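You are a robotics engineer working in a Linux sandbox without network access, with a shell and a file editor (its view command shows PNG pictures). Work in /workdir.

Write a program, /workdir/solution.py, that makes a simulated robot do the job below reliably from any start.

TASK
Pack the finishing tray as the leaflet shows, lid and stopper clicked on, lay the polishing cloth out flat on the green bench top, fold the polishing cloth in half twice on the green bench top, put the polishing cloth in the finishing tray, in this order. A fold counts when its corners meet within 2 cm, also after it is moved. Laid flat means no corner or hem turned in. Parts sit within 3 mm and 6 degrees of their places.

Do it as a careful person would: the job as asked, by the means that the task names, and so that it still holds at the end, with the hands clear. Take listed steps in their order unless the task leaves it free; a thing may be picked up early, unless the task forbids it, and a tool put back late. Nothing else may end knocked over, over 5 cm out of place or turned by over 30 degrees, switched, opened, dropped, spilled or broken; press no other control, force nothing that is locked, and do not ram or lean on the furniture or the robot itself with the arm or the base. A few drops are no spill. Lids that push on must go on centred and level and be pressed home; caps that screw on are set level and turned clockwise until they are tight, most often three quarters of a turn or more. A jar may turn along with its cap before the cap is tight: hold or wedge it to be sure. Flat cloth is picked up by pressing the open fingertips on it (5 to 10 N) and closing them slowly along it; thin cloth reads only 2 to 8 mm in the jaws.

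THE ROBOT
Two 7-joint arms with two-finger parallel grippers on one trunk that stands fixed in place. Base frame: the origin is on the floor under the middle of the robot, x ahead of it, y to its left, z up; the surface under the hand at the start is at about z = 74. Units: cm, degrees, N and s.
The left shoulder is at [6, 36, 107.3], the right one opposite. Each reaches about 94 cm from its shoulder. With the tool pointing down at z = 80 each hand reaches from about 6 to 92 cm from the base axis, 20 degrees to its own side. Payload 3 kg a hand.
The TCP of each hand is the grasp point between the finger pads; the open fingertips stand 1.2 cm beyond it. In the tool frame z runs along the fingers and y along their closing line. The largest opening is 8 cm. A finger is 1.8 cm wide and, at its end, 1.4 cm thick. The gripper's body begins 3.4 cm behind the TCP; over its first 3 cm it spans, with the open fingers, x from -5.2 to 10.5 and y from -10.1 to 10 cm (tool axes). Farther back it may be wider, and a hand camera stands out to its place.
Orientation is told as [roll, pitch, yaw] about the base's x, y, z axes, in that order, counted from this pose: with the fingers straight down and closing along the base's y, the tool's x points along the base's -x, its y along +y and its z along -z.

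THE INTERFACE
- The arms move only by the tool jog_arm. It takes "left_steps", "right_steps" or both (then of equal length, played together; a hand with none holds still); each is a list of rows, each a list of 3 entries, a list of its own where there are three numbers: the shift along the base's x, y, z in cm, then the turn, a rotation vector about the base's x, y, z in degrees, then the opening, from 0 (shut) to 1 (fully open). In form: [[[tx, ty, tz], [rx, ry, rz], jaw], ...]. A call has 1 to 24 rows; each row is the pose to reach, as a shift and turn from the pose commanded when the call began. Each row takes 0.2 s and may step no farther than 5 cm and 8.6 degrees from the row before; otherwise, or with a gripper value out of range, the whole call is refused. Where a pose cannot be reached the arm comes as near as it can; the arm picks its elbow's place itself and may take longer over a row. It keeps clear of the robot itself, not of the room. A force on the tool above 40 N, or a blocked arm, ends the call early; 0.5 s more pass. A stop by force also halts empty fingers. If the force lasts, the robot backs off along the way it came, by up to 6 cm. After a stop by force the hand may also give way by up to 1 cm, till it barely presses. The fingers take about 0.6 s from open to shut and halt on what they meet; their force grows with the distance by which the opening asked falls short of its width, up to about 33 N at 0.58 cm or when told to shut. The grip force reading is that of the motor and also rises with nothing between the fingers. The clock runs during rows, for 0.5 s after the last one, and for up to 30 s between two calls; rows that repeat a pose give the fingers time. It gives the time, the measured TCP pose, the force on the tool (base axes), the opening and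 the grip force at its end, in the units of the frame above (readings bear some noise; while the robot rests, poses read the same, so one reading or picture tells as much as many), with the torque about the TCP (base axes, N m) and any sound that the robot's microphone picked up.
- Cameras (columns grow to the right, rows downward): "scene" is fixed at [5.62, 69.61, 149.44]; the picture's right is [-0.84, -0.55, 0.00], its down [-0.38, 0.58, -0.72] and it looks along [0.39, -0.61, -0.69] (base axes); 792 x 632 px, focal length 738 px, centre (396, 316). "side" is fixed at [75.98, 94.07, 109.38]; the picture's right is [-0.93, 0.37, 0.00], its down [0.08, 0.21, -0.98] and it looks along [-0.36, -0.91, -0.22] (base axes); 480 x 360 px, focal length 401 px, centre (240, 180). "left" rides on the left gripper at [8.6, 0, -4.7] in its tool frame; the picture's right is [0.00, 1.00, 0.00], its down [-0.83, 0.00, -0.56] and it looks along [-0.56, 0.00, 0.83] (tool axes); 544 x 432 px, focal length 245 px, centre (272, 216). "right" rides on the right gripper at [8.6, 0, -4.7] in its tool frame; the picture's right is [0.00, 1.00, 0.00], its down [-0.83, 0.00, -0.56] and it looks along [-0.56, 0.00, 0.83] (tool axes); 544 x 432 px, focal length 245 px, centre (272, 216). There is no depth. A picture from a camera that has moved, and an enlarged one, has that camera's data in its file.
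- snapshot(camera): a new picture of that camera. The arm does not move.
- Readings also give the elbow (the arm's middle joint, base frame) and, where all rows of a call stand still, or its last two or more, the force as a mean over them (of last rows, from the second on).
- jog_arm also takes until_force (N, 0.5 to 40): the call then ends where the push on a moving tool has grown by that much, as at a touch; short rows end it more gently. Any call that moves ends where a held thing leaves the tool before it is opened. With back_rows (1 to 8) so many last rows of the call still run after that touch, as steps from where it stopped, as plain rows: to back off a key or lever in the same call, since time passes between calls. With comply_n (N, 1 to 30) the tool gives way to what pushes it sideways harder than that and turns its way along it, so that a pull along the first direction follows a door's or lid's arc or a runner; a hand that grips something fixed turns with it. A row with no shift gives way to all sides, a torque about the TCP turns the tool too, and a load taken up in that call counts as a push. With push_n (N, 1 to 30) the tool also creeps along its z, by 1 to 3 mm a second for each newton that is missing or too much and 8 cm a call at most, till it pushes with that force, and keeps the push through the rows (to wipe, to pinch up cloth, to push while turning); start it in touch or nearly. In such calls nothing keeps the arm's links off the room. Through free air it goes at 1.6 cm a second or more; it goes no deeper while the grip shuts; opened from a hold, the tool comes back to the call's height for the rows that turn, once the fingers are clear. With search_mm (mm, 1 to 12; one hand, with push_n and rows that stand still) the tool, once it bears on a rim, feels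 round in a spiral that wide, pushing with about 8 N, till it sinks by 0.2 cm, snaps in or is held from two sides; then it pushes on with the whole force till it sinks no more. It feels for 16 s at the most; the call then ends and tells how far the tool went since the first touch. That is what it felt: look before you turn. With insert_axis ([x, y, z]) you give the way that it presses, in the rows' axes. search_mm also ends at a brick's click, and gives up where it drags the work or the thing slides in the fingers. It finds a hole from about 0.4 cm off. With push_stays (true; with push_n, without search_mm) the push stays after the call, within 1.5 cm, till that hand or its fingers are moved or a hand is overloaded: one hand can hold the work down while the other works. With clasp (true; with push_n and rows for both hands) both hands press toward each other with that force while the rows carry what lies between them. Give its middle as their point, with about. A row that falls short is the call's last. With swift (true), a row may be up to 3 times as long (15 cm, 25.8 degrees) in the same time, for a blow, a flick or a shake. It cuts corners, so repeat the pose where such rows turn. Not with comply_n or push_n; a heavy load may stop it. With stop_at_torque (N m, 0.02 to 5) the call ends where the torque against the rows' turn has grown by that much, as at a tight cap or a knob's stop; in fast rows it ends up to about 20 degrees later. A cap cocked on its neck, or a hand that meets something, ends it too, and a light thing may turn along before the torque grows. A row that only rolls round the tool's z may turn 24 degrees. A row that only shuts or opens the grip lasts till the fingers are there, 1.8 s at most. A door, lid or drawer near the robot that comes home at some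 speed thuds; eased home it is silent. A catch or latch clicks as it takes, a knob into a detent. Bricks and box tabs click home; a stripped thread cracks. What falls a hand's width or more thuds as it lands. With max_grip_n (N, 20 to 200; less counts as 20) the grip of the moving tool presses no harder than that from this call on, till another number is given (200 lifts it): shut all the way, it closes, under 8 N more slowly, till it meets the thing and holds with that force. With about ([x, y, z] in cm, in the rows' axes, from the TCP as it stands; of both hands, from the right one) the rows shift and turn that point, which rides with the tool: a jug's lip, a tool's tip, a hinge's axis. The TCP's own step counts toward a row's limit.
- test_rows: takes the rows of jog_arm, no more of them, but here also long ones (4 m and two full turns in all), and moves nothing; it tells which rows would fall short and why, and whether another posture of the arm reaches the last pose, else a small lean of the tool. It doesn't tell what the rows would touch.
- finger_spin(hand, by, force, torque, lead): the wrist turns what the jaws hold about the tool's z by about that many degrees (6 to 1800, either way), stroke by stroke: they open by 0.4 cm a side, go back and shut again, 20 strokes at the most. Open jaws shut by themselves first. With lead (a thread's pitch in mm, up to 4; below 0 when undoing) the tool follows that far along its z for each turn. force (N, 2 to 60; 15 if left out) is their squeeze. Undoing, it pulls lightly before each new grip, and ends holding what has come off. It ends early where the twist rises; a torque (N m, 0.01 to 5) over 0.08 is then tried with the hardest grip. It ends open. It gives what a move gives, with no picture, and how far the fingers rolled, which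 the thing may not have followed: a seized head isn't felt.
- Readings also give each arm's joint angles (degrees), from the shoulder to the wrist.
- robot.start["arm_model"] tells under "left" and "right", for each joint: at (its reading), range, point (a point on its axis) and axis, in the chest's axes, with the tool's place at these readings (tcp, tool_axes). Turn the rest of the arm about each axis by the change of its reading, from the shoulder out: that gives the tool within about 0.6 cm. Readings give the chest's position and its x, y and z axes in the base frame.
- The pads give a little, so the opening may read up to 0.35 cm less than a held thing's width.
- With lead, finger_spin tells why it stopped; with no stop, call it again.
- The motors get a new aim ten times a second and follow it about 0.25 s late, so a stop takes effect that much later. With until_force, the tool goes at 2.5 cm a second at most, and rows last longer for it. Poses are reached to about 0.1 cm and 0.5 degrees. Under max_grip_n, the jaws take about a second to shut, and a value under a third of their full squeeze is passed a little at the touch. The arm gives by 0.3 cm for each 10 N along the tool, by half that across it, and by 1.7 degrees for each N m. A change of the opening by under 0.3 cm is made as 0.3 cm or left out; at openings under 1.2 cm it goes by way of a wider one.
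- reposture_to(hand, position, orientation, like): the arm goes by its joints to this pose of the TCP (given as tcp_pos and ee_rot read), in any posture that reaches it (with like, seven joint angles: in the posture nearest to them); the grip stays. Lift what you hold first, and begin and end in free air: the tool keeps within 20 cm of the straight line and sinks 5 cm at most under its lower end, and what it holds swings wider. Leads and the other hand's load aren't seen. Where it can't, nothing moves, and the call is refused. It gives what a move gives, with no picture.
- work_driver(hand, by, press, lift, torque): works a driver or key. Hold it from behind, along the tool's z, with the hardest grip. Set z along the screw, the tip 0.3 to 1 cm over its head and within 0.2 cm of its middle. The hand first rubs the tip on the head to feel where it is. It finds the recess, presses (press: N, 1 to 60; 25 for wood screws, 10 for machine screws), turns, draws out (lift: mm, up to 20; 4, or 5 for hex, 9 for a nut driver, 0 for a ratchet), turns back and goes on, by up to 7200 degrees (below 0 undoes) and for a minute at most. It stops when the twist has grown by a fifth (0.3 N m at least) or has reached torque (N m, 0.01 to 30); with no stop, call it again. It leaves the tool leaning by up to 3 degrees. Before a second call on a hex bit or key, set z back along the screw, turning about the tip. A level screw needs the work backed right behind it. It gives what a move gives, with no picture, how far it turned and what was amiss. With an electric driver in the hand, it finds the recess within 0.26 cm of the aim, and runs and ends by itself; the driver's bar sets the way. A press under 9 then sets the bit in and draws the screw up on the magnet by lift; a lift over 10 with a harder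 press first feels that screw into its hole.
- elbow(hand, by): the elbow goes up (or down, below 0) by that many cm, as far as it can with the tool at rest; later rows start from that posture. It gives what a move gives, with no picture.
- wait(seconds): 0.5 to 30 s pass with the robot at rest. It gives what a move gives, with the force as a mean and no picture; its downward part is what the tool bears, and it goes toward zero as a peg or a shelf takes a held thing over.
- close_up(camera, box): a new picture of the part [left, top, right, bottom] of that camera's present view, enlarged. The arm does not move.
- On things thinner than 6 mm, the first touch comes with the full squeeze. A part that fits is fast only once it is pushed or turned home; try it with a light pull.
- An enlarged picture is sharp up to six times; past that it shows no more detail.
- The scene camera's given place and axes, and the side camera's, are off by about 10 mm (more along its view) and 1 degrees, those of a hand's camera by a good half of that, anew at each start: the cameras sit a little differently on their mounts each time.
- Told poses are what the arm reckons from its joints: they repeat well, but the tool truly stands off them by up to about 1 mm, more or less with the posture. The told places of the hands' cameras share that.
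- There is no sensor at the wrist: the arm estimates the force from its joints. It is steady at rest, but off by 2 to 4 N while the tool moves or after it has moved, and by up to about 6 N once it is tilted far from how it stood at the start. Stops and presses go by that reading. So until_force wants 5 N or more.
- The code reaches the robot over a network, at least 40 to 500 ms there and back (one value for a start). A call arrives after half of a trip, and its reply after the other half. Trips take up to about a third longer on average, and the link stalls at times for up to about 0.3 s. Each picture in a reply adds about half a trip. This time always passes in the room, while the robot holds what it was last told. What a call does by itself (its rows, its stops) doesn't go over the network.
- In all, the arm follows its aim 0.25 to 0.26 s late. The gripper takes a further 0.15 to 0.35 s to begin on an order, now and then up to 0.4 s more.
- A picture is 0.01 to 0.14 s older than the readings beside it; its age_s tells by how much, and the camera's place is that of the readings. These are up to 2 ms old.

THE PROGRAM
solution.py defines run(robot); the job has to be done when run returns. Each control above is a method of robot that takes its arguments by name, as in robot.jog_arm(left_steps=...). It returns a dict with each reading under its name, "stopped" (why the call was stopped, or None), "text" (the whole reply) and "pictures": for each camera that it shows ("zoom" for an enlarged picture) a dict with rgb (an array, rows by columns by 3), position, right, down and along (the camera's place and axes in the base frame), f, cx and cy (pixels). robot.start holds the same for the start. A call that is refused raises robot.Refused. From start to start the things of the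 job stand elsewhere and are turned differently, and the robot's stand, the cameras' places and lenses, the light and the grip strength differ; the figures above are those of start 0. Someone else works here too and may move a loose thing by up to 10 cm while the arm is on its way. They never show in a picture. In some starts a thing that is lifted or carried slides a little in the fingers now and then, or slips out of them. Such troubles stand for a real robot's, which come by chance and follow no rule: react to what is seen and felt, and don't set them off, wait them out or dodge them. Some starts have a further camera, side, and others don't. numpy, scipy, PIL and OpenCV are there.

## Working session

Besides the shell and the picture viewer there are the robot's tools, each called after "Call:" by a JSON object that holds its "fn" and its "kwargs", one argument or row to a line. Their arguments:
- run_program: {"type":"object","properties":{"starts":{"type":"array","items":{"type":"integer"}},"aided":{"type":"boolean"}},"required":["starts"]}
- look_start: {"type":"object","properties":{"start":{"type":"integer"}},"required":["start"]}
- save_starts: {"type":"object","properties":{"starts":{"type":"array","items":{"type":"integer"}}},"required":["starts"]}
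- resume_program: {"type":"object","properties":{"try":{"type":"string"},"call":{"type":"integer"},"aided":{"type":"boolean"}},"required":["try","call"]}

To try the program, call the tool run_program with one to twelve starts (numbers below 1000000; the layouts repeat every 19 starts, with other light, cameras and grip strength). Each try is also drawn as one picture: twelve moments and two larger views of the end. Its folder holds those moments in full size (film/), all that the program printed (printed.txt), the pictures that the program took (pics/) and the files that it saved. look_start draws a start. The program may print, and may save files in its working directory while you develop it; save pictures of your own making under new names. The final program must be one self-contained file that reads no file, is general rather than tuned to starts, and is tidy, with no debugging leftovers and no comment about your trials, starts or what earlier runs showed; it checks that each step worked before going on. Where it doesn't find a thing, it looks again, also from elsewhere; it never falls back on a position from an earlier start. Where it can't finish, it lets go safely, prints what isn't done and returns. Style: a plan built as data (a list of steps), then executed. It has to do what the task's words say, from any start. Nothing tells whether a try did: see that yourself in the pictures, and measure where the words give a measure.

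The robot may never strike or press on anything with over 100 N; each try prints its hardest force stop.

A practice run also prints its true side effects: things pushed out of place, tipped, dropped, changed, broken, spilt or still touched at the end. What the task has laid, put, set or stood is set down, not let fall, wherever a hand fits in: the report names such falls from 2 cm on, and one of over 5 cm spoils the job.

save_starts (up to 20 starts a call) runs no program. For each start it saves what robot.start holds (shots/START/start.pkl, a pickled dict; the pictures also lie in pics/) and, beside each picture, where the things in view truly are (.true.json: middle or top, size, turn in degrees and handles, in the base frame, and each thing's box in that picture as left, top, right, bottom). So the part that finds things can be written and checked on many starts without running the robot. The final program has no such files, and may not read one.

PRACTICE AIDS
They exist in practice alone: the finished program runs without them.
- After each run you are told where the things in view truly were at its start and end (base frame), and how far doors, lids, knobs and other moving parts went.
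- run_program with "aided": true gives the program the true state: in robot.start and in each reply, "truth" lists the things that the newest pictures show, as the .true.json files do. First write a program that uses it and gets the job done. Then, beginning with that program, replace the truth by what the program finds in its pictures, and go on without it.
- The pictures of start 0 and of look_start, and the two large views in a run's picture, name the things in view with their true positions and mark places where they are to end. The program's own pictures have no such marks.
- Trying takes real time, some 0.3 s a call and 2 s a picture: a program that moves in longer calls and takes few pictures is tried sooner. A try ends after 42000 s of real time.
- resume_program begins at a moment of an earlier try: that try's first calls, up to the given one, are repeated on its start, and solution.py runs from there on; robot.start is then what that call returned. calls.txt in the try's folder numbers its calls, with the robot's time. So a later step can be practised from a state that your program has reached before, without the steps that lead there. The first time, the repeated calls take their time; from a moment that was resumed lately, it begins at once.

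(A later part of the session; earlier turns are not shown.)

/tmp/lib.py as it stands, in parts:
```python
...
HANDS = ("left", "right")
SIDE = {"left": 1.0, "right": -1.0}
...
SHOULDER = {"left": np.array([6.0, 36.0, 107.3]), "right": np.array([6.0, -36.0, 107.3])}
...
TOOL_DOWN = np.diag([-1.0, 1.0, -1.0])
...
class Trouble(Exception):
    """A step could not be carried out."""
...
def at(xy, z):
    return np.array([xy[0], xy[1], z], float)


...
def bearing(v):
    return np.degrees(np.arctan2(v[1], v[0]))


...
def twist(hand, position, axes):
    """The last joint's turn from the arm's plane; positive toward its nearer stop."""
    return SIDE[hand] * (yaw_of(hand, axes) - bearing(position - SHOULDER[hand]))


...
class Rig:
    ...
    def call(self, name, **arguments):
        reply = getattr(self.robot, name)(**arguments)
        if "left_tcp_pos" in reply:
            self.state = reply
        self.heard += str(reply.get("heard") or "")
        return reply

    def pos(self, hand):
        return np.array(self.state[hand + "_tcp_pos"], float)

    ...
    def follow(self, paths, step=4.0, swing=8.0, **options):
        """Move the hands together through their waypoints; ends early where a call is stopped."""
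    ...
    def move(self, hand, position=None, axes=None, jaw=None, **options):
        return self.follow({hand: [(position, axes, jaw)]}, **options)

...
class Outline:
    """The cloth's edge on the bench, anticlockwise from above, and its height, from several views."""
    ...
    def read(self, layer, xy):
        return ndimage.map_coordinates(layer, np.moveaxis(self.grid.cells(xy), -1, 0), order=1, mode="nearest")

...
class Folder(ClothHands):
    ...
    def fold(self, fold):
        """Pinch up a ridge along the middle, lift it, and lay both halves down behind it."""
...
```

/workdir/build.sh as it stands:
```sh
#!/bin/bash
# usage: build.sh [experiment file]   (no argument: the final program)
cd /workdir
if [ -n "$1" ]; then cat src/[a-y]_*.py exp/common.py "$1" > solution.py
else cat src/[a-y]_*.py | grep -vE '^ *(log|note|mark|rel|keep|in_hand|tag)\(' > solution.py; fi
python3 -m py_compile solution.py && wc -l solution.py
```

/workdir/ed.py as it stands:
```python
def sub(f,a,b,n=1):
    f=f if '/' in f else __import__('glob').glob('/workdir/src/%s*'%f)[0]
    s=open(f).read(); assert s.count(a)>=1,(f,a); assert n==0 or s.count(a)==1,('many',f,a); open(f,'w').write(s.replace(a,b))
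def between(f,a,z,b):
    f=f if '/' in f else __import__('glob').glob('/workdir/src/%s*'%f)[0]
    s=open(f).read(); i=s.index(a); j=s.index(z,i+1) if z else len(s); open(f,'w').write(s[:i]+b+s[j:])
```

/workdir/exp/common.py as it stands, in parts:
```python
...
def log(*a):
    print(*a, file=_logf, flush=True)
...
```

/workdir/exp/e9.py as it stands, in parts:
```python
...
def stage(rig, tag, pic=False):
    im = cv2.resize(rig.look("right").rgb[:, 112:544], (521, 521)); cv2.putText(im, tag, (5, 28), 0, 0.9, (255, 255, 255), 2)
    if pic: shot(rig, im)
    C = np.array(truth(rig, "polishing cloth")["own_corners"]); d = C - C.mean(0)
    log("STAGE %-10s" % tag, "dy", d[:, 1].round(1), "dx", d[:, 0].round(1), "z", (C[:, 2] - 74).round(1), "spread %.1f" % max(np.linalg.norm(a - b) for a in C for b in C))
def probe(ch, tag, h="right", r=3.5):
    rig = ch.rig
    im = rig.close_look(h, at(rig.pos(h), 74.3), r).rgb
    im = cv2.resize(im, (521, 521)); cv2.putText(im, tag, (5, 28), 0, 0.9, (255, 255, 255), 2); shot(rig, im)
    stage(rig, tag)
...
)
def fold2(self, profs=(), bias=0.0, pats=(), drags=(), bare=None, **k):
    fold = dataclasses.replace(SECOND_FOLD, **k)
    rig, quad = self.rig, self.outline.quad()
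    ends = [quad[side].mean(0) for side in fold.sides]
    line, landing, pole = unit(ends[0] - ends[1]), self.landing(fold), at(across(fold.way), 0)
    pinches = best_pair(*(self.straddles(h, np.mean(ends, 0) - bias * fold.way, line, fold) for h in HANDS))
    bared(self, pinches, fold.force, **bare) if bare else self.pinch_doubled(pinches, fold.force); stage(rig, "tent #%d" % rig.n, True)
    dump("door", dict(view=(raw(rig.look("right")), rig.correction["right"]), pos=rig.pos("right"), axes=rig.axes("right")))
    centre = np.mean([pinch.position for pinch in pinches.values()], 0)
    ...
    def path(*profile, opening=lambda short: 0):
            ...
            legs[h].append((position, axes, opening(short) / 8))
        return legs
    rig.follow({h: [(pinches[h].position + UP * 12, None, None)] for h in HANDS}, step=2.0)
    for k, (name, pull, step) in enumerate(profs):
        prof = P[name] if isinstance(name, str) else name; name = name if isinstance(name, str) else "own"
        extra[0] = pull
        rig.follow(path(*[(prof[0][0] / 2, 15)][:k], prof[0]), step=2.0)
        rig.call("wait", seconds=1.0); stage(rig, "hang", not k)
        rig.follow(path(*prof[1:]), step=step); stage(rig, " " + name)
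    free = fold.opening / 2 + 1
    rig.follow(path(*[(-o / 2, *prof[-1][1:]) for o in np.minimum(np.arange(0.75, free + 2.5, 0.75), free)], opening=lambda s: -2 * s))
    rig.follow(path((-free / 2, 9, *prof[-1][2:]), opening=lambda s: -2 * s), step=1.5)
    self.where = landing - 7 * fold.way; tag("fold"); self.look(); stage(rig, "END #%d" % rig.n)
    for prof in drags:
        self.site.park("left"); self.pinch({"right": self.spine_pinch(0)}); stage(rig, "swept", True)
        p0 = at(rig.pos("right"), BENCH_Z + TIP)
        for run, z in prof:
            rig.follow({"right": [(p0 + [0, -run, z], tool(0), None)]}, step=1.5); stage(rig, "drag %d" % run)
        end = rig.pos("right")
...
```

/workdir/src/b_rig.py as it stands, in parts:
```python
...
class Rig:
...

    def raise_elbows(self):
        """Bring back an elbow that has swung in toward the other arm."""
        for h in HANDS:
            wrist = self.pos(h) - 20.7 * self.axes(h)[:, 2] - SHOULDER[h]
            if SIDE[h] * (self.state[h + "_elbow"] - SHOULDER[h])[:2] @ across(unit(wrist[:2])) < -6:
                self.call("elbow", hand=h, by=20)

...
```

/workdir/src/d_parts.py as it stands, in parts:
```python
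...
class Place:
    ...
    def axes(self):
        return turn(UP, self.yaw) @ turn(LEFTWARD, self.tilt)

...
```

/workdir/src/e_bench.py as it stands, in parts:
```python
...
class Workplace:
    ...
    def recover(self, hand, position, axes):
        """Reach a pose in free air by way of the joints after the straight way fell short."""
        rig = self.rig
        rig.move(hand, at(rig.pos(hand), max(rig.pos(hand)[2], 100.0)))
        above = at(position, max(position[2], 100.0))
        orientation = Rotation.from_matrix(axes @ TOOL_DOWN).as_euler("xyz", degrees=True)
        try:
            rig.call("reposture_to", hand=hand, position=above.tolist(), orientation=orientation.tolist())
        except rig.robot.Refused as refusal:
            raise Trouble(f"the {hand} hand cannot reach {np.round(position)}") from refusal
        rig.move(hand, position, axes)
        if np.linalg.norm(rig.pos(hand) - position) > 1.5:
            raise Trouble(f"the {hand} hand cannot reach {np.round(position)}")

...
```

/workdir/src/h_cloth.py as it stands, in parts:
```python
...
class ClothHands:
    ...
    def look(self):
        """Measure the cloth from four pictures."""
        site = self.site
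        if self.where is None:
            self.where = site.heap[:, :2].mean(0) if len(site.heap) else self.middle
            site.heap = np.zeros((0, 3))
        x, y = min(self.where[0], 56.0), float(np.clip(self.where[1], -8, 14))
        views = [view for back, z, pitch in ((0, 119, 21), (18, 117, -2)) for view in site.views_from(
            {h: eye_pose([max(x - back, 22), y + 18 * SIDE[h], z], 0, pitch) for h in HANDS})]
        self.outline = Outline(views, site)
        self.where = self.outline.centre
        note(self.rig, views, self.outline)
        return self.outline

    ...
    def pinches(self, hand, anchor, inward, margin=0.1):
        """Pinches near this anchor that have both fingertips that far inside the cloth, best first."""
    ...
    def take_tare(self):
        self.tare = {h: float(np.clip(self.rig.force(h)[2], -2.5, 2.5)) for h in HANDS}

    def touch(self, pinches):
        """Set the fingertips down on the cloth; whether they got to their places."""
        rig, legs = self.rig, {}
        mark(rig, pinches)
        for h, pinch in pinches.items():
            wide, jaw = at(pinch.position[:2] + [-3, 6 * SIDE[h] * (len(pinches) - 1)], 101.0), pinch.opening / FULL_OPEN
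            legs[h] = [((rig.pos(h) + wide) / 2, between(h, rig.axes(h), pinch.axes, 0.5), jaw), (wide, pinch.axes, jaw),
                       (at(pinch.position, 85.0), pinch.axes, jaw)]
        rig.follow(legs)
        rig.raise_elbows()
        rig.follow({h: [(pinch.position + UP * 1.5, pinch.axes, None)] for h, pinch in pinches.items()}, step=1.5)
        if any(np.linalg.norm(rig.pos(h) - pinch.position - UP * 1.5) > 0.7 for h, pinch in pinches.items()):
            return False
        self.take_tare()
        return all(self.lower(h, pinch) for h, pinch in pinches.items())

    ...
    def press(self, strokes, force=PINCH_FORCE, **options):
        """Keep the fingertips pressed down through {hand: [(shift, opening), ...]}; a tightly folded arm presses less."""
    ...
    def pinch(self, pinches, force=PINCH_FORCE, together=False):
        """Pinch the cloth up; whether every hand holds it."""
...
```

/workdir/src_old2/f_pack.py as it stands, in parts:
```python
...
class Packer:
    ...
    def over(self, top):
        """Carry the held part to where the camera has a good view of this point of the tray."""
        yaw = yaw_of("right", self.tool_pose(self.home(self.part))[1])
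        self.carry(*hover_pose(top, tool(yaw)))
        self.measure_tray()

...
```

```bash
cd /workdir && cp -r src src_old10 && cat > /tmp/e.py <<'E'
from ed import *
sub('b_','''    def raise_elbows(self):''','''    def repose(self, hand, position, axes):
        """Go by the joints to a pose in free air, with the elbow up; whether the arm could."""
        orientation = Rotation.from_matrix(axes @ TOOL_DOWN).as_euler("xyz", degrees=True)
        usual = [-bearing(position - SHOULDER[hand]), 0, 0, 120, 0, 60, SIDE[hand] * twist(hand, position, axes)]
        try:
            self.call("reposture_to", hand=hand, position=position.tolist(), orientation=orientation.tolist(),
                      like=[float(angle) for angle in usual])
        except self.robot.Refused:
            return False
        return True

    def unwind(self):
        """With the hands high up, turn back a shoulder that has rolled over."""
        for h in HANDS:
            log("joints", h, self.state[h + "_joint angles"])
            if abs(self.state[h + "_joint angles"][2]) > 60:
                self.repose(h, self.pos(h), self.axes(h))
                log("UNWOUND", h, self.state[h + "_joint angles"])

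    def raise_elbows(self):''')
sub('e_','''        above = at(position, max(position[2], 100.0))
        orientation = Rotation.from_matrix(axes @ TOOL_DOWN).as_euler("xyz", degrees=True)
        try:
            rig.call("reposture_to", hand=hand, position=above.tolist(), orientation=orientation.tolist())
        except rig.robot.Refused as refusal:
            raise Trouble(f"the {hand} hand cannot reach {np.round(position)}") from refusal
        rig.move(hand, position, axes)
''','''        if rig.repose(hand, at(position, max(position[2], 100.0)), axes):
            rig.move(hand, position, axes)
''')
sub('h_','''        self.outline = Outline(views, site)
''','''        self.rig.unwind()
        self.outline = Outline(views, site)
''')
sub('h_','''(wide, pinch.axes, jaw),
                       (at(pinch.position, 85.0), pinch.axes, jaw)]
        rig.follow(legs)
''','''(wide, pinch.axes, jaw)]
        rig.follow(legs)
        log("joints", *[rig.state[h + "_joint angles"] for h in HANDS])
        rig.follow({h: [(at(pinch.position, 85.0), pinch.axes, None)] for h, pinch in pinches.items()})
        log("joints", *[rig.state[h + "_joint angles"] for h in HANDS])
''')
E
PYTHONPATH=. python3 /tmp/e.py; cat > variants.txt <<'E'
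[(f,dict(profs=[("now",.8,1.6)],**k)) for k in (dict(),dict(force=9.0),dict(opening=3.8),dict(opening=5.4)) for f in ("134_start3","134_start7")]
E
echo 0 > variant.txt; ./build.sh exp/e9.py
```

```text
2482 solution.py
```

Call:
{"fn": "resume_program", "kwargs": {
  "try": "161_start3",
  "call": 446,
  "aided": true
}}

```text
start 3: the program ran to its end; ended at 1145 s after 41 calls; force stops 0; side effects: none; picture: runs/163_start3/film.png
truly, at the start (base frame, cm): wax tin middle [41.2, 6.1, 76.0], turned 160.0 degrees; teak oil bottle middle [45.6, 40.6, 78.1], turned 82.0 degrees; cork rubbing block middle [51.9, 17.8, 75.8], turned -124.0 degrees; wax tin lid middle [42.4, 29.3, 74.6], turned 56.0 degrees; bottle stopper middle [53.4, 28.2, 75.2], turned 14.0 degrees; polishing cloth middle [76.8, 24.9, 76.0], its own corners [[70.1, 29.3, 74.1], [67.7, 19.9, 74.3], [84.4, 24.3, 74.2], [84.1, 32.9, 74.7]], 23% lying open; green bench top top [63.5, -5.0, 74.0], turned -90.0 degrees; finishing tray top [48.5, -38.0, 74.6], turned -90.0 degrees; leaflet middle [79.2, -12.7, 87.3], turned -92.0 degrees; finishing tray middle [52.0, -38.0, 75.4], turned -90.0 degrees
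truly, at the end (base frame, cm): wax tin middle [63.2, -30.4, 77.2], turned 131.0 degrees; teak oil bottle middle [63.2, -38.4, 79.3], turned 28.0 degrees; cork rubbing block middle [63.2, -45.8, 77.0], turned -90.0 degrees; wax tin lid middle [63.2, -30.4, 79.0], turned -55.0 degrees; bottle stopper middle [63.2, -38.4, 83.4], turned -16.0 degrees; polishing cloth middle [47.2, -4.1, 74.3], its own corners [[39.4, 4.4, 74.3], [39.4, 2.7, 74.0], [39.8, 4.2, 74.1], [39.7, 4.7, 74.1]], 26% lying open; green bench top top [63.5, -5.0, 74.0], turned -90.0 degrees; finishing tray top [48.5, -38.0, 74.6], turned -90.0 degrees; finishing tray middle [52.0, -38.0, 75.4], turned -90.0 degrees
```

Call:
{"fn": "resume_program", "kwargs": {
  "try": "162_start7",
  "call": 330,
  "aided": true
}}

```text
start 7: the program ran to its end; ended at 822 s after 53 calls; force stops 0; side effects: none; picture: runs/164_start7/film.png
truly, at the start (base frame, cm): wax tin middle [29.3, -3.5, 76.0], turned -31.0 degrees; teak oil bottle middle [46.2, 30.6, 78.1], turned -26.0 degrees; cork rubbing block middle [35.7, 16.3, 75.8], turned -70.0 degrees; wax tin lid middle [26.8, 17.4, 74.6], turned 5.0 degrees; bottle stopper middle [38.8, -3.5, 75.2], turned 30.0 degrees; polishing cloth middle [60.0, 20.0, 75.9], its own corners [[54.3, 25.5, 74.1], [48.6, 17.0, 74.4], [67.7, 13.7, 74.1], [64.4, 28.4, 74.1]], 25% lying open; green bench top top [48.5, -10.0, 74.0], turned -90.0 degrees; finishing tray top [33.5, -43.0, 74.6], turned -90.0 degrees; leaflet middle [66.1, -18.1, 87.3], turned -93.0 degrees; finishing tray middle [37.0, -43.0, 75.4], turned -90.0 degrees
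truly, at the end (base frame, cm): wax tin middle [48.0, -36.0, 77.2], turned -39.0 degrees; teak oil bottle middle [47.8, -43.9, 79.3], turned -72.0 degrees; cork rubbing block middle [47.7, -51.1, 77.0], turned -92.0 degrees; wax tin lid middle [48.0, -36.0, 79.0], turned 8.0 degrees; bottle stopper middle [47.8, -43.9, 83.4], turned -6.0 degrees; polishing cloth middle [32.8, 5.0, 74.3], its own corners [[24.9, 13.2, 75.1], [24.7, 13.0, 74.2], [24.8, 13.1, 74.1], [24.4, 10.9, 74.2]], 27% lying open; green bench top top [48.5, -10.0, 74.0], turned -90.0 degrees; finishing tray top [33.2, -43.2, 74.6], turned -91.0 degrees
```

```bash
cd /workdir; for r in $(ls runs | tail -2); do echo == $r; grep -E "pinched|STAGE|TROUBLE|touch|joints|UNW|repos" runs/$r/log.txt | cut -c1-220; done
```

```text
== 163_start3
joints left [63.2, -34.3, -30.8, 139.1, -19.0, 70.4, 42.9]
joints right [-9.7, -34.3, 31.0, 139.1, 17.7, 70.0, 11.2]
joints [153.7, -42.6, -105.6, 101.7, -32.9, 77.0, -123.8] [-7.4, -31.6, 50.1, 154.2, 21.6, 36.9, 25.6]
joints [163.9, -85.4, -95.8, 87.6, -73.9, 88.8, -110.6] [-82.2, -20.2, 130.0, 146.9, 15.7, 10.0, 37.1]
pinched 0.4 0.37
STAGE tent #21   dy [ 13.5 -13.  -13.9  13.5] dx [-0.   0.1 -0.2  0.2] z [0.3 1.2 0.2 0.1] spread 27.4
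STAGE hang       dy [ 1.4 -1.4 -0.8  1. ] dx [-0.5  0.5  0.1 -0.2] z [1.8 2.8 1.6 1.4] spread 3.1
STAGE  now       dy [ 0.8 -1.5  0.1  0.7] dx [-0.1 -0.1  0.1  0.1] z [0.3 0.  0.1 0.1] spread 2.3
joints left [97.7, -47.2, -49.5, 136.6, -35.8, 79.5, 65.8]
joints right [-7.8, -41.3, 24.3, 145.4, 15.9, 72.1, 6.5]
STAGE END #39    dy [ 0.4 -1.3  0.2  0.7] dx [-0.2 -0.2  0.2  0.1] z [0.3 0.  0.1 0.1] spread 2.0
== 164_start7
joints left [-105.9, 54.9, 151.5, 150.6, -24.7, 80.6, 60.8]
#8 reposture_to t=717 (4s) l [30.98, 17.84, 112.64] [0, -2, 0] w7.98 F[-1.0, 1.2, -1.1] e-1  
UNWOUND left [34.9, -47.5, 1.3, 152.0, 0.1, 73.9, 35.9]
joints right [-102.8, 56.9, 149.6, 150.6, -27.3, 82.1, 63.2]
#9 reposture_to t=722 (3s) r [30.96, -18.04, 112.71] [0, -2, 0] w8.00 F[-1.8, 0.1, -0.2] e-15  
UNWOUND right [2.0, -54.2, 26.5, 151.2, 21.0, 78.6, 15.1]
joints [87.6, -16.7, -53.9, 137.5, -7.4, 62.4, -140.3] [1.9, -41.5, 61.5, 150.6, 33.6, 50.4, 36.7]
joints [84.8, 25.1, -47.8, 130.0, 35.3, 48.7, -169.1] [-48.6, -29.6, 118.0, 142.5, 38.2, 23.7, 38.5]
pinched 0.21 0.21
pinched 0.21 0.25
pinched 0.21 0.4
STAGE tent #32   dy [  9.8  10.2 -11.1  -8.9] dx [-0.4 -0.1  0.5  0.1] z [0.9 0.1 0.1 0.2] spread 21.3
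STAGE hang       dy [ 1.9  0.9 -1.4 -1.4] dx [ 0.2 -0.1 -0.4  0.1] z [2.7 1.9 1.4 4.1] spread 3.5
STAGE  now       dy [ 0.7  0.4  0.6 -1.5] dx [ 0.2 -0.1  0.1 -0.3] z [1.1 0.2 0.1 0.2] spread 2.4
joints left [25.0, -54.2, 1.8, 155.5, 0.3, 77.2, 26.0]
joints right [15.8, -44.1, 23.2, 147.3, 15.8, 73.4, 28.9]
STAGE END #51    dy [ 0.7  0.5  0.6 -1.6] dx [ 0.2  0.   0.1 -0.3] z [1.1 0.2 0.1 0.2] spread 2.5
```

```bash
cd /workdir && cat st2.py; python3 st2.py 100 | cut -c1-200 | tail -70; grep -l "patted\|drag " runs/*/log.txt
```

```text
import re,glob,sys,numpy as np
np.set_printoptions(precision=1,suppress=True,linewidth=200,sign=' ',floatmode='fixed')
for f in sorted(glob.glob('runs/*/log.txt')):
    if int(f.split('/')[1].split('_')[0])<int(sys.argv[1]): continue
    prev=None
    for l in open(f):
        if not(l.startswith('CLOTH') and ' look' in l): continue
        c=re.findall(r'(-?[\d.]+),(-?[\d.]+),(-?[\d.]+)',l)
        if not c: continue
        C=np.array(c,float)
        if 'fold' in l and 'pairs' in l and prev is not None and np.ptp(prev[:,0])>28:
            o=np.argsort(prev[:,0]); near=o[:2][np.argsort(prev[o[:2],1])]; far=o[2:][np.argsort(prev[o[2:],1])]
            d=C[far]-C[near]
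            print(f.split('/')[1][:14].ljust(14),'low-top dx',d[:,0],'dy',d[:,1],'z top',C[near,2],'flat z',prev[:,2],re.search(r'ext \[.*?\]',l).group(0))
        prev=C
134_start0     low-top dx [ 0.2 -0.1] dy [ 0.6  0.3] z top [ 0.1  0.2] flat z [ 0.2  0.1  0.1  0.1] ext [16.5 33.7]
134_start0     low-top dx [-0.1 -0.3] dy [-0.7  0.1] z top [ 0.2  0.2] flat z [ 0.1  0.1  0.1  0.1] ext [17.  33.9]
134_start1     low-top dx [-0.1  0.0] dy [ 0.5  0.0] z top [ 0.1  0.5] flat z [ 0.4  0.1  0.1  0.3] ext [17.1 34. ]
134_start2     low-top dx [ 0.2  0.3] dy [ 0.0  0.6] z top [ 0.4  0.1] flat z [ 0.2  0.1  0.3  0.1] ext [16.8 33.8]
134_start3     low-top dx [-0.4  0.6] dy [-0.9  0.0] z top [ 1.2  0.2] flat z [ 0.3  0.9  0.1  0.1] ext [16.9 34. ]
134_start5     low-top dx [ 0.1  0.2] dy [-0.5 -0.2] z top [ 0.4  0.2] flat z [ 0.1  0.1  0.1  0.1] ext [17.  33.9]
134_start5     low-top dx [ 0.2  0.1] dy [-0.1  0.2] z top [ 0.3  0.1] flat z [ 0.2  0.1  0.1  0.1] ext [16.5 33.8]
134_start6     low-top dx [-0.3 -0.5] dy [-0.2  0.9] z top [ 1.6  1.2] flat z [ 0.1  0.9  0.8  0.8] ext [16.9 33.9]
134_start7     low-top dx [ 0.3 -0.1] dy [-0.9 -0.2] z top [ 0.2  0.9] flat z [ 0.9  0.1  0.1  0.1] ext [16.9 33.9]
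134_start8     low-top dx [ 0.0 -0.1] dy [-0.6 -0.3] z top [ 0.2  0.2] flat z [ 0.1  0.1  0.1  0.1] ext [16.8 33.9]
runs/142_start6/log.txt
runs/143_start1/log.txt
runs/144_start6/log.txt
```

```bash
cd /workdir && python3 st1.py 120 | cut -c1-200 | tail -50; for r in 142_start6 143_start1 144_start6; do echo $r; grep -E "STAGE|CLOTH|poses" runs/$r/log.txt | cut -c1-200; done; grep -h "spread" runs/134_start*/log.txt | grep CLOTH | cut -c1-200
```

```text
120_start4     dy [ 0.1 -1.2  0.5  0.6] dx [ 0.4 -0.0 -0.1 -0.2] z [ 0.1  0.1  0.2  0.1] low-top -1.1 spread 1.8 ext [17.1 16.6] 0.22 0.45 1 tray 0.9
121_start4     dy [ 0.2 -1.0  0.4  0.6] dx [ 0.0 -0.2  0.2  0.0] z [ 0.1  0.1  0.2  0.1] low-top -0.9 spread 1.6 ext [16.9 16.6] 0.39 0.36 1 tray 0.5
122_start4     dy [-1.2 -3.0 -0.4  4.7] dx [ 3.4 -5.7 -3.6  6.0] z [ 0.1  0.1  0.1  0.1] low-top -4.2 spread 14.0 ext [21.8 21.6] 0.22 0.2 1
123_start4     dy [ 0.5 -1.3  0.6  0.3] dx [ 0.1 -0.3  0.3 -0.0] z [ 0.1  0.1  0.2  0.1] low-top -0.9 spread 2.0 ext [16.9 16.6] 0.25 0.34 1 tray 4.1
124_start4     dy [ 0.3 -1.4  0.6  0.5] dx [ 0.2 -0.2  0.2 -0.1] z [ 0.1  0.1  0.2  0.1] low-top -1.1 spread 2.0 ext [16.7 16.6] 0.36 0.28 1 tray 0.5
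125_start4     dy [-1.5 -2.6 -0.2  4.3] dx [ 3.2 -4.0 -2.8  3.5] z [ 0.1  0.1  0.1  0.1] low-top -4.1 spread 10.2 ext [19.1 20.2] 0.45 0.2 1
126_start4     dy [-1.8 -2.5  0.1  4.3] dx [ 3.4 -3.9 -2.5  3.2] z [ 0.1  0.1  0.1  0.1] low-top -4.3 spread 9.8 ext [19.3 19.9] 0.42 0.2 1
127_start4     dy [ 0.3 -1.2  0.4  0.4] dx [-0.0 -0.1  0.1  0.1] z [ 0.1  0.1  0.2  0.1] low-top -0.8 spread 1.6 ext [16.8 16.7] 0.28 0.39 1 tray 0.5
130_start4     dy [ 0.2 -1.1  0.3  0.5] dx [ 0.1 -0.3  0.0  0.1] z [ 0.1  0.1  0.3  0.1] low-top -0.9 spread 1.6 ext [16.8 16.7] 0.2 0.36 1 tray 0.5
131_start4     dy [ 0.3 -0.9  0.2  0.3] dx [ 0.1 -0.2  0.1  0.0] z [ 0.1  0.1  0.3  0.1] low-top -0.6 spread 1.2 ext [16.7 16.5] 0.31 0.34 2 tray 0.4
132_start4     dy [ 0.3 -0.8  0.2  0.4] dx [-0.0 -0.1  0.1  0.1] z [ 0.1  0.1  0.2  0.1] low-top -0.5 spread 1.2 ext [16.7 16.6] 0.28 0.34 2 tray 0.4
133_start4     dy [ 0.4 -1.0  0.1  0.5] dx [ 0.1 -0.2 -0.0  0.2] z [ 0.1  0.1  0.2  0.1] low-top -0.6 spread 1.6 ext [17.  16.5] 0.25 0.2 3 tray 0.4
134_start0     dy [-1.3 -0.6  0.4  1.3] dx [-1.0  0.5  0.0  0.3] z [ 0.1  0.1  0.4  0.4] low-top -1.8 spread 2.9 ext [17.9 16.9] 0.24 0.28 1
134_start0     dy [ 0.5 -0.9  0.2  0.2] dx [ 0.1  0.2  0.1 -0.3] z [ 0.1  0.1  0.4  0.3] low-top -0.5 spread 1.4 ext [16.7 16.7] 0.4 0.36 1 tray 0.8
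134_start1     dy [-0.7 -0.3  0.3  0.7] dx [-0.1  0.0  0.1 -0.1] z [ 0.1  0.1  0.7  0.1] low-top -1.0 spread 1.4 ext [16.9 16.3] 0.26 0.39 1 tray 0.7
134_start2     dy [-0.7  0.1  0.0  0.5] dx [-0.5  0.1  0.0  0.2] z [ 0.1  0.1  0.2  0.2] low-top -0.5 spread 1.4 ext [17.  16.3] 0.22 0.37 2 tray 0.6
134_start3     dy [ 0.1 -1.2  0.6  0.6] dx [-0.0 -0.2 -0.0  0.3] z [ 0.1  0.0  0.3  0.2] low-top -1.2 spread 1.9 ext [16.8 16.6] 0.22 0.45 1 tray 0.8
134_start5     dy [ 1.5 -4.3  4.0 -1.2] dx [ 3.1 -5.6  6.5 -3.9] z [ 0.5  0.1  0.1  0.1] low-top -2.8 spread 14.7 ext [21.5 21.1] 0.35 0.22 3
134_start5     dy [ 0.8 -2.5  0.6  1.2] dx [ 1.0 -1.6  0.3  0.2] z [ 0.1  0.2  0.2  0.1] low-top -1.8 spread 4.2 ext [17.9 18.1] 0.23 0.79 3
134_start6     dy [ 0.2 -0.7 -0.2  0.8] dx [ 0.1 -0.4  0.5 -0.2] z [ 0.3  0.1  1.8  1.4] low-top -0.6 spread 2.0 ext [16.9 16.5] 0.26 0.39 1 tray 1.7
134_start7     dy [-0.2 -1.2  0.7  0.7] dx [-0.2 -0.2  0.1  0.3] z [ 0.1  0.1  0.3  1.1] low-top -1.3 spread 2.1 ext [17.  16.6] 0.21 0.27 2 tray 1.0
134_start8     dy [ 0.2 -1.0  0.6  0.4] dx [-0.1 -0.2  0.3  0.1] z [ 0.1  0.1  0.1  0.2] low-top -0.9 spread 1.7 ext [16.8 16.6] 0.27 0.31 1 tray 0.4
137_start1     dy [-0.9  0.1  0.3  0.5] dx [ 0.0  0.1  0.1 -0.3] z [ 0.1  0.1  0.6  0.1] low-top -0.8 spread 1.4 ext [16.8 16.3] 0.26 0.38 1
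139_start6     dy [ 0.2 -0.5 -0.4  0.5] dx [ 0.2 -0.3  0.4 -0.2] z [ 0.3  0.1  1.8  1.2] low-top -0.2 spread 1.8 ext [16.9 16.5] 0.21 0.44 1
140_start7     dy [-1.2 -2.4  2.9  0.8] dx [-1.5 -1.1  2.7 -0.0] z [ 0.2  0.3  0.6  0.9] low-top -3.7 spread 6.5 ext [18.6 18.2] 0.42 0.29 2
142_start6     dy [ 0.1 -0.9 -0.2  0.8] dx [ 0.2 -0.4  0.3 -0.2] z [ 0.1  0.1  1.7  1.1] low-top -0.7 spread 2.0 ext [16.7 16.6] 0.23 0.36 1
143_start1     dy [-0.7 -0.4  0.4  0.8] dx [-0.2 -0.1  0.2  0.1] z [ 0.1  0.2  0.6  0.2] low-top -1.2 spread 1.5 ext [16.9 16.4] 0.24 0.38 1
143_start1     dy [-0.6 -0.3  0.3  0.7] dx [-0.2 -0.1  0.2  0.0] z [ 0.1  0.2  0.6  0.2] low-top -1.0 spread 1.3 ext [17.  16.6] 0.49 1
144_start6     dy [ 0.2 -0.9 -0.2  0.8] dx [ 0.1 -0.4  0.4 -0.2] z [ 0.1  0.1  1.7  1.2] low-top -0.7 spread 2.1 ext [16.8 16.4] 0.23 0.36 1
144_start6     dy [-0.2 -1.2  0.8  0.8] dx [-0.7  0.7  0.0 -0.1] z [ 0.1  1.6  0.6  1.9] low-top -1.5 spread 2.3 ext [17.  16.6] 0.29 1
145_start1     dy [-0.8 -0.1  0.1  0.7] dx [-0.1 -0.1  0.2  0.1] z [ 0.1  0.2  0.6  0.2] low-top -0.8 spread 1.5 ext [16.8 16.6] 0.43 0.36 1
146_start6     dy [-0.1 -0.2 -0.2  0.7] dx [-0.0 -0.2  0.7 -0.3] z [ 0.1  0.1  1.8  1.4] low-top -0.4 spread 1.9 ext [16.8 16.6] 0.47 0.42 1
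150_start7     dy [-1.6 -2.5  4.6 -0.6] dx [ 2.4 -3.8  5.0 -3.8] z [ 0.1  0.2  0.1  1.0] low-top -4.0 spread 11.2 ext [18.4 20.6] 0.23 0.21 1
151_start3     dy [-1.8 -2.6  0.4  4.0] dx [ 2.9 -2.9 -3.5  3.5] z [ 0.1  0.1  0.2  0.1] low-top -4.4 spread 9.2 ext [18.8 20.4] 0.24 0.19 1
152_start7     dy [-2.4 -2.1  4.6 -0.1] dx [ 2.9 -3.4  3.8 -3.2] z [ 0.1  0.2  0.9  1.0] low-top -4.5 spread 9.9 ext [18.4 19.9] 0.42 0.21 1
153_start3     dy [-2.0 -3.0  0.1  4.9] dx [ 2.9 -3.6 -3.2  3.9] z [ 0.2  0.1  0.3  0.1] low-top -5.0 spread 11.0 ext [19.3 20.9] 0.23 0.2 1
154_start7     dy [-1.6 -3.0  5.0 -0.4] dx [ 2.3 -4.8  7.1 -4.7] z [ 0.1  0.4  0.1  0.7] low-top -4.6 spread 14.3 ext [20.6 20.9] 0.21 0.21 1
155_start3     dy [ 0.1 -3.6  0.3  3.2] dx [ 3.5 -3.7 -3.7  4.0] z [ 0.0  0.1  0.2  0.1] low-top -3.5 spread 10.3 ext [19.5 18.9] 0.28 0.18 1
156_start7     dy [ 0.5 -3.1  3.8 -1.3] dx [ 2.8 -3.8  4.6 -3.7] z [ 0.1  0.2  0.1  0.9] low-top -2.6 spread 10.9 ext [18.9 20.6] 0.38 0.21 1
158_start7     dy [-3.2 -2.9  6.1 -0.1] dx [ 6.3 -6.2  4.8 -4.9] z [ 0.1  1.1  0.1  0.9] low-top -6.0 spread 14.3 ext [21.9 21.6] 0.36 0.19 1
160_start7     dy [ 0.9 -2.0  0.8  0.3] dx [ 0.6 -0.5  0.0 -0.2] z [ 0.1  0.3  0.5  1.0] low-top -1.1 spread 3.1 ext [17.  16.6] 0.38 0.23 1
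161_start3     dy [ 0.4 -2.2  0.8  0.9] dx [ 0.1 -1.2  0.3  0.7] z [ 0.1  0.1  0.4  0.2] low-top -1.8 spread 3.6 ext [17.8 17.3] 0.19 0.39 1
162_start7     dy [ 0.9 -3.0  1.5  0.8] dx [ 0.2 -0.9  0.7  0.0] z [ 0.1  0.4  0.4  0.8] low-top -2.2 spread 4.8 ext [17.8 17.4] 0.36 0.32 1
163_start3     dy [ 0.2 -1.3  0.4  0.7] dx [ 0.2 -0.2 -0.2  0.1] z [ 0.1  0.0  0.3  0.1] low-top -1.1 spread 2.0 ext [16.8 16.7] 0.4 0.37 1
164_start7     dy [ 0.6 -1.6  0.5  0.7] dx [ 0.1 -0.3  0.0  0.2] z [ 0.1  0.2  0.2  1.1] low-top -1.1 spread 2.5 ext [17.  16.8] 0.21 0.4 3
142_start6
CLOTH #7 look1  A0.51 slack 8.6 ext [17.  33.8] 31.5,21.0,0.5 32.0,20.1,1.2 31.7,-12.0,1.6 31.4,-12.2,0.3 | pairs 1.2 1.3 top 1.6 open 0.49
poses [('left', array([47.3,  4.5, 75.5]), -181, array([-0.21,  0.  , -0.98])), ('right', array([32.2,  4.7, 75.5]), -1, array([ 0.21, -0.  , -0.98]))]
STAGE tent #19   dy [ 13.8  12.7 -13.  -13.4] dx [-0.5 -0.   0.4  0.2] z [0.5 1.2 1.7 0.3] spread 27.1
STAGE hang       dy [ 1.3  1.6 -2.8 -0.1] dx [-0.2  0.2 -0.1  0. ] z [1.6 2.8 2.2 2. ] spread 4.5
STAGE  now       dy [ 0.8 -0.2 -0.8  0.2] dx [-0.3  0.4 -0.3  0.2] z [1.2 1.8 0.1 0.2] spread 1.9
CLOTH #36 look2 fold A0.25 slack 12.4 ext [16.7 16.6] 29.3,8.5,1.1 29.9,7.5,1.7 29.2,6.8,0.1 29.8,7.8,0.1 | spread 2.0 top 1.8 open 0.26
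STAGE END #36    dy [ 0.8 -0.2 -0.9  0.1] dx [-0.2  0.3 -0.4  0.2] z [1.1 1.7 0.1 0.1] spread 2.0
poses [('right', array([30.7,  7.2, 75.6]), 0, array([ 0.,  0., -1.]))]
STAGE pressed    dy [ 0.8 -0.2 -0.9  0.1] dx [-0.2  0.3 -0.4  0.2] z [1.1 1.7 0.1 0.1] spread 2.0
STAGE patted     dy [ 0.8 -0.2 -0.9  0.1] dx [-0.2  0.3 -0.4  0.2] z [1.1 1.7 0.1 0.1] spread 2.0
poses [('right', array([33.2,  4.7, 75.6]), 0, array([ 0.,  0., -1.]))]
STAGE pressed    dy [ 0.8 -0.2 -0.9  0.1] dx [-0.2  0.3 -0.4  0.2] z [1.1 1.7 0.1 0.1] spread 2.0
STAGE patted     dy [ 0.8 -0.2 -0.9  0.1] dx [-0.2  0.3 -0.4  0.2] z [1.1 1.7 0.1 0.1] spread 2.0
poses [('right', array([30.2,  7.7, 75.6]), 0, array([ 0.,  0., -1.]))]
STAGE pressed    dy [ 0.8 -0.2 -0.9  0.1] dx [-0.2  0.3 -0.4  0.2] z [1.1 1.7 0.1 0.1] spread 2.0
STAGE patted     dy [ 0.8 -0.2 -0.9  0.1] dx [-0.2  0.3 -0.4  0.2] z [1.1 1.7 0.1 0.1] spread 2.0
143_start1
CLOTH #7 look1  A0.50 slack 8.5 ext [16.9 33.9] 32.1,20.5,0.1 32.1,20.5,0.5 32.2,-12.7,0.1 32.1,-12.2,0.1 | pairs 0.4 0.5 top 1.5 open 0.50
poses [('left', array([47.5,  4.1, 75.5]), -180, array([-0.21, -0.  , -0.98])), ('right', array([32.9,  3.9, 75.5]), 0, array([ 0.21,  0.  , -0.98]))]
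STAGE tent #19   dy [ 13.6  13.3 -13.7 -13.3] dx [-0.4 -0.4  0.4  0.3] z [0.1 0.6 0.1 0.1] spread 27.3
STAGE hang       dy [ 0.1  1.5 -1.1 -0.5] dx [-0.  -0.1  0.1  0.1] z [1.4 2.4 1.8 2.3] spread 2.7
STAGE  now       dy [ 0.8  0.4 -0.7 -0.5] dx [ 0.   0.1 -0.2  0. ] z [0.1 0.6 0.1 0.2] spread 1.5
CLOTH #37 look2 fold A0.24 slack 12.4 ext [16.9 16.4] 31.1,16.1,0.2 31.3,15.7,0.6 30.8,14.6,0.1 31.0,14.9,0.2 | spread 1.5 top 1.7 open 0.26
STAGE END #37    dy [ 0.8  0.4 -0.7 -0.4] dx [ 0.1  0.2 -0.2 -0.1] z [0.2 0.6 0.1 0.2] spread 1.5
poses [('right', array([38.6, -0.3, 75.4]), 0, array([ 0.  ,  0.05, -1.  ]))]
STAGE swept      dy [ 0.8  0.3 -0.7 -0.4] dx [ 0.   0.2 -0.2 -0.1] z [0.2 0.7 0.1 0.2] spread 1.5
STAGE drag 3     dy [ 0.8  0.3 -0.7 -0.4] dx [ 0.   0.2 -0.2 -0.1] z [0.2 0.7 0.1 0.2] spread 1.5
STAGE drag 6     dy [ 0.8  0.3 -0.7 -0.5] dx [ 0.   0.2 -0.2 -0.1] z [0.2 0.6 0.1 0.2] spread 1.4
STAGE drag 9     dy [ 0.7  0.2 -0.6 -0.4] dx [ 0.   0.2 -0.2 -0.1] z [0.2 0.6 0.1 0.2] spread 1.3
CLOTH #59 look3 fold A0.25 slack 12.3 ext [17.  16.6] 30.8,7.8,0.2 31.0,7.4,0.6 30.6,6.5,0.1 30.7,6.8,0.2 | spread 1.3 top 1.7 open 0.27
STAGE END2       dy [ 0.7  0.3 -0.6 -0.3] dx [ 0.   0.2 -0.2 -0.1] z [0.2 0.6 0.1 0.2] spread 1.3
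144_start6
CLOTH #7 look1  A0.51 slack 8.6 ext [17.  33.8] 31.5,21.0,0.5 32.0,20.1,1.2 31.7,-12.0,1.6 31.4,-12.2,0.3 | pairs 1.2 1.3 top 1.6 open 0.49
poses [('left', array([47.3,  4.3, 75.5]), -181, array([-0.21,  0.  , -0.98])), ('right', array([32.2,  4.3, 75.5]), -1, array([ 0.21, -0.  , -0.98]))]
STAGE tent #19   dy [ 13.8  12.8 -13.1 -13.4] dx [-0.4  0.   0.2  0. ] z [0.6 1.2 1.7 0.3] spread 27.2
STAGE hang       dy [ 1.2  1.5 -2.5 -0.1] dx [-0.3  0.1  0.1  0. ] z [1.5 2.8 2.1 1.8] spread 4.1
STAGE  now       dy [ 0.8 -0.2 -0.8  0.2] dx [-0.3  0.4 -0.3  0.2] z [1.2 1.7 0.1 0.1] spread 1.9
CLOTH #36 look2 fold A0.25 slack 12.4 ext [16.8 16.4] 29.1,16.2,1.2 29.8,15.2,1.7 29.0,14.4,0.1 29.5,15.6,0.1 | spread 2.1 top 1.7 open 0.27
STAGE END #36    dy [ 0.8 -0.2 -0.9  0.2] dx [-0.2  0.4 -0.4  0.1] z [1.2 1.7 0.1 0.1] spread 2.1
poses [('right', array([36.8,  0. , 75.4]), 0, array([-0.  ,  0.05, -1.  ]))]
STAGE swept      dy [ 0.9 -1.  -0.5  0.6] dx [-0.2  0.9 -0.6 -0. ] z [1.8 1.7 0.1 0.5] spread 2.2
STAGE drag 3     dy [ 1.  -1.1 -0.4  0.6] dx [-0.2  0.8 -0.6  0. ] z [1.8 1.7 0.1 0.5] spread 2.3
STAGE drag 5     dy [ 0.9 -1.1 -0.5  0.6] dx [-0.2  0.8 -0.6  0. ] z [1.8 1.7 0.1 0.5] spread 2.2
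STAGE drag 9     dy [ 0.8 -1.3 -0.3  0.8] dx [-0.   0.9 -0.7 -0. ] z [2.  1.6 0.1 0.7] spread 2.5
CLOTH #58 look3 fold A0.24 slack 12.6 ext [17.  16.6] 30.3,8.0,1.9 31.1,6.0,1.6 29.7,7.0,0.1 30.4,8.0,0.6 | spread 2.3 top 2.0 open 0.26
STAGE END2       dy [ 0.8 -1.2 -0.2  0.8] dx [-0.1  0.7 -0.7  0. ] z [1.9 1.6 0.1 0.6] spread 2.3
poses [('right', array([31.4,  7. , 75.6]), 0, array([ 0.,  0., -1.]))]
STAGE pressed    dy [ 1.  -1.  -0.5  0.6] dx [-0.1  0.6 -0.5 -0. ] z [0.2 0.2 0.  0.1] spread 2.1
STAGE patted     dy [ 0.8 -1.  -0.3  0.7] dx [-0.1  0.6 -0.6  0. ] z [1.7 1.4 0.1 0.5] spread 2.0
poses [('right', array([33.9,  4.5, 75.6]), 0, array([ 0.,  0., -1.]))]
STAGE pressed    dy [ 0.9 -1.2 -0.5  0.6] dx [-0.2  0.6 -0.6  0. ] z [0.9 1.2 0.1 0.1] spread 2.3
STAGE patted     dy [ 0.8 -1.  -0.3  0.7] dx [-0.1  0.5 -0.6  0.1] z [1.8 1.4 0.1 0.5] spread 2.1
poses [('right', array([30.9,  7.5, 75.6]), 0, array([ 0.,  0., -1.]))]
STAGE pressed    dy [ 0.9 -1.2 -0.5  0.6] dx [-0.1  0.6 -0.5  0. ] z [0.9 1.2 0.1 0.1] spread 2.2
STAGE patted     dy [ 0.8 -1.  -0.4  0.7] dx [-0.1  0.5 -0.6  0.1] z [1.7 1.4 0.1 0.5] spread 2.1
CLOTH #361 hang 34.5,13.9,2.0 35.2,16.4,2.0 35.7,17.1,0.9 35.7,14.4,2.0 | spread 3.6 top 18.3 open 0.06
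CLOTH #372 look11 fold A0.26 slack 12.2 ext [17.9 16.9] 33.0,0.5,0.1 34.0,2.2,0.4 34.3,3.1,0.4 34.5,1.2,0.1 | spread 2.9 top 2.7 open 0.27
CLOTH #375 tray 33.0,0.5,0.1 34.0,2.2,0.4 34.3,3.1,0.4 34.5,1.2,0.1 | spread 2.9 top 2.7 open 0.27
CLOTH #381 look12  A0.26 slack 12.2 ext [17.9 17. ] 33.0,0.5,0.1 34.0,2.2,0.4 34.3,3.1,0.4 34.5,1.2,0.1 | spread 2.9 top 2.7 open 0.27
CLOTH #534 hang 34.3,16.6,2.4 34.1,16.6,2.0 34.4,13.4,1.9 34.4,13.5,2.9 | spread 3.2 top 18.6 open 0.06
CLOTH #546 look20 fold A0.25 slack 12.3 ext [16.7 16.7] 33.6,3.0,0.4 33.2,3.0,0.3 33.6,3.2,0.1 33.7,1.8,0.1 | spread 1.4 top 1.7 open 0.26
CLOTH #549 tray 33.6,3.0,0.4 33.2,3.0,0.3 33.6,3.2,0.1 33.7,1.8,0.1 | spread 1.4 top 1.7 open 0.26
CLOTH #555 swept 33.3,3.2,0.4 32.9,3.3,0.3 33.3,3.4,0.1 33.4,2.0,0.1 | spread 1.4 top 4.1 open 0.24
CLOTH #560 tray 35.9,-34.6,1.0 35.5,-34.5,0.9 35.8,-34.5,0.7 36.2,-34.7,0.7 | spread 0.8 top 2.2 open 0.25
CLOTH #280 hang 29.7,22.6,1.7 29.9,24.2,2.5 30.2,20.8,1.8 29.9,22.1,2.4 | spread 3.5 top 18.5 open 0.07
CLOTH #291 look7 fold A0.24 slack 12.4 ext [16.9 16.3] 30.8,8.4,0.1 31.0,8.0,0.7 30.8,7.0,0.1 30.9,7.4,0.1 | spread 1.4 top 1.7 open 0.26
CLOTH #294 tray 30.8,8.4,0.1 31.0,8.0,0.7 30.8,7.0,0.1 30.9,7.4,0.1 | spread 1.4 top 1.7 open 0.26
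CLOTH #300 swept 30.4,8.8,0.1 30.6,8.4,0.7 30.4,7.5,0.1 30.5,7.9,0.1 | spread 1.3 top 4.1 open 0.24
CLOTH #305 tray 30.5,-35.0,0.8 30.8,-35.1,1.2 30.5,-35.3,0.7 30.5,-35.6,0.8 | spread 0.7 top 2.1 open 0.24
CLOTH #411 hang 39.3,24.5,2.5 39.6,28.6,3.3 40.0,27.6,2.2 39.6,25.9,2.4 | spread 4.2 top 18.6 open 0.06
CLOTH #422 look11 fold A0.24 slack 12.6 ext [17.  16.3] 39.4,11.3,0.1 39.9,12.0,0.2 40.1,12.5,0.2 40.0,12.1,0.1 | spread 1.4 top 1.9 open 0.26
CLOTH #425 tray 39.4,11.3,0.1 39.9,12.0,0.2 40.1,12.5,0.2 40.0,12.1,0.1 | spread 1.4 top 1.9 open 0.26
CLOTH #431 swept 39.6,12.3,0.1 40.2,13.0,0.2 40.3,13.4,0.2 40.2,13.0,0.1 | spread 1.3 top 4.0 open 0.24
CLOTH #436 tray 40.6,-19.7,0.7 41.1,-19.5,0.9 41.0,-19.4,0.8 40.9,-19.4,0.7 | spread 0.6 top 2.1 open 0.27
CLOTH #461 hang 40.2,16.4,1.4 40.8,14.2,2.5 40.5,14.5,1.3 40.3,16.4,1.0 | spread 2.7 top 18.2 open 0.05
CLOTH #473 look15 fold A0.25 slack 12.2 ext [16.8 16.6] 39.7,2.7,0.3 39.5,0.9,0.0 39.7,2.2,0.1 40.0,2.7,0.2 | spread 1.9 top 1.6 open 0.26
CLOTH #476 tray 39.7,2.7,0.3 39.5,0.9,0.0 39.7,2.2,0.1 40.0,2.7,0.2 | spread 1.9 top 1.6 open 0.26
CLOTH #482 swept 39.8,3.1,0.3 39.5,1.5,0.1 39.8,2.8,0.1 40.0,3.2,0.2 | spread 1.8 top 4.3 open 0.23
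CLOTH #487 tray 41.3,-28.7,1.2 41.3,-29.3,0.7 41.2,-29.2,0.8 41.4,-28.8,0.9 | spread 0.8 top 2.0 open 0.26
CLOTH #488 hang 45.1,12.7,0.3 41.7,16.6,1.6 41.1,17.5,1.4 51.7,21.6,0.4 | spread 11.4 top 18.1 open 0.12
CLOTH #500 look9 fold A0.30 slack 13.5 ext [21.5 21.1] 47.6,5.6,0.5 38.9,-0.2,0.1 40.6,2.9,0.1 51.0,8.1,0.1 | spread 14.7 top 3.1 open 0.31
CLOTH #503 tray 47.6,5.6,0.5 38.9,-0.2,0.1 40.6,2.9,0.1 51.0,8.1,0.1 | spread 14.7 top 3.1 open 0.31
CLOTH #509 look10  A0.29 slack 13.5 ext [21.3 21.1] 47.6,5.6,0.5 38.9,-0.2,0.1 40.6,2.9,0.1 51.0,8.1,0.1 | spread 14.7 top 3.1 open 0.31
CLOTH #703 hang 39.3,16.3,3.1 41.4,17.4,1.9 40.4,17.2,0.9 41.7,15.2,1.2 | spread 3.3 top 18.4 open 0.06
CLOTH #714 look20 fold A0.27 slack 12.4 ext [17.9 18.1] 37.7,0.8,0.2 39.6,3.9,0.2 39.5,4.5,0.1 40.3,4.1,0.1 | spread 4.2 top 2.3 open 0.27
CLOTH #534 hang 30.2,24.5,1.8 30.8,24.9,2.9 30.4,20.4,2.3 30.6,23.0,2.0 | spread 4.6 top 18.5 open 0.06
CLOTH #546 look15 fold A0.25 slack 12.6 ext [16.9 16.5] 30.7,8.3,1.4 31.4,7.3,1.8 30.5,6.8,0.1 31.0,7.7,0.3 | spread 2.0 top 1.8 open 0.26
CLOTH #549 tray 30.7,8.3,1.4 31.4,7.3,1.8 30.5,6.8,0.1 31.0,7.7,0.3 | spread 2.0 top 1.8 open 0.26
CLOTH #555 swept 30.5,8.7,1.4 31.2,7.7,1.8 30.4,7.4,0.1 30.8,8.3,0.3 | spread 1.9 top 4.2 open 0.24
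CLOTH #560 tray 30.7,-29.4,1.8 31.4,-30.1,2.3 30.8,-29.9,0.7 31.0,-29.8,0.7 | spread 1.7 top 2.3 open 0.26
CLOTH #349 hang 24.5,31.6,2.9 25.0,30.2,2.0 24.6,28.2,2.1 24.8,28.0,3.1 | spread 3.6 top 18.7 open 0.07
CLOTH #360 look9 fold A0.25 slack 12.3 ext [17.  16.6] 24.5,12.9,1.1 24.3,12.9,0.3 24.0,12.1,0.1 24.0,11.1,0.1 | spread 2.1 top 1.8 open 0.26
CLOTH #363 tray 24.5,12.9,1.1 24.3,12.9,0.3 24.0,12.1,0.1 24.0,11.1,0.1 | spread 2.1 top 1.8 open 0.26
CLOTH #369 swept 24.9,13.7,1.0 24.7,13.7,0.3 24.4,13.0,0.1 24.4,12.0,0.1 | spread 2.0 top 4.2 open 0.23
CLOTH #374 tray 26.2,-34.4,1.9 26.1,-34.2,1.2 25.9,-34.4,1.0 26.2,-34.4,0.9 | spread 1.0 top 2.1 open 0.26
CLOTH #352 hang 35.1,15.5,2.3 34.6,14.8,2.5 34.9,14.8,1.6 36.0,15.9,1.4 | spread 2.1 top 18.5 open 0.05
CLOTH #364 look11 fold A0.25 slack 12.4 ext [16.8 16.6] 34.9,1.9,0.2 34.6,0.5,0.1 34.7,1.7,0.1 35.1,2.1,0.1 | spread 1.7 top 1.8 open 0.26
CLOTH #367 tray 34.9,1.9,0.2 34.6,0.5,0.1 34.7,1.7,0.1 35.1,2.1,0.1 | spread 1.7 top 1.8 open 0.26
CLOTH #373 swept 35.0,2.6,0.2 34.7,1.4,0.1 34.8,2.5,0.1 35.2,2.9,0.2 | spread 1.6 top 4.0 open 0.24
CLOTH #378 tray 36.1,-39.7,0.9 36.2,-39.6,0.7 35.8,-39.6,0.8 36.2,-39.5,0.8 | spread 0.4 top 2.0 open 0.26
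```

```bash
cd /workdir && cat > /tmp/e.py <<'E'
from ed import *
sub('b_','''usual = [-bearing(position - SHOULDER[hand]), 0, 0, 120, 0, 60, SIDE[hand] * twist(hand, position, axes)]''','''usual = [-SIDE[hand] * bearing(position - SHOULDER[hand]), 0, 0, 120, 0, 60, twist(hand, position, axes)]''')
sub('h_','''        self.rig.unwind()
        self.outline = Outline(views, site)
''','''        self.outline = Outline(views, site)
''')
sub('h_','''        rig.follow(legs)
        log("joints", *[rig.state[h + "_joint angles"] for h in HANDS])
''','''        rig.follow(legs)
        rig.unwind()
''')
sub('b_','''[2]) > 60:''','''[2]) > 45:''')
s=open('exp/e9.py').read()
s=s.replace("drags=(), bare=None, **k","drags=(), bare=None, rubs=(), **k")
s=s.replace('''    free = fold.opening / 2 + 1
''','''    for run, force in rubs:
        self.take_tare()
        rig.follow(path((0, 0.3)), step=0.3)
        self.press({h: [(at(fold.way * s, 0), 0.0) for s in np.linspace(0, run, int(run / 0.25))] for h in HANDS}, force)
        landing = landing + run * fold.way; probe(self, "rub")
    free = fold.opening / 2 + 1
''')
s=s.replace('''stage(rig, " " + name)''','''probe(self, " " + name)''')
open('exp/e9.py','w').write(s)
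E
PYTHONPATH=. python3 /tmp/e.py; cat > variants.txt <<'E'
[(f,dict(profs=[("now",.8,1.6)],**k)) for k in (dict(rubs=[(2,3.2),(2,3.2)]),) for f in ("134_start3","134_start7")]
E
echo 0 > variant.txt; ./build.sh exp/e9.py
```

```text
2486 solution.py
```

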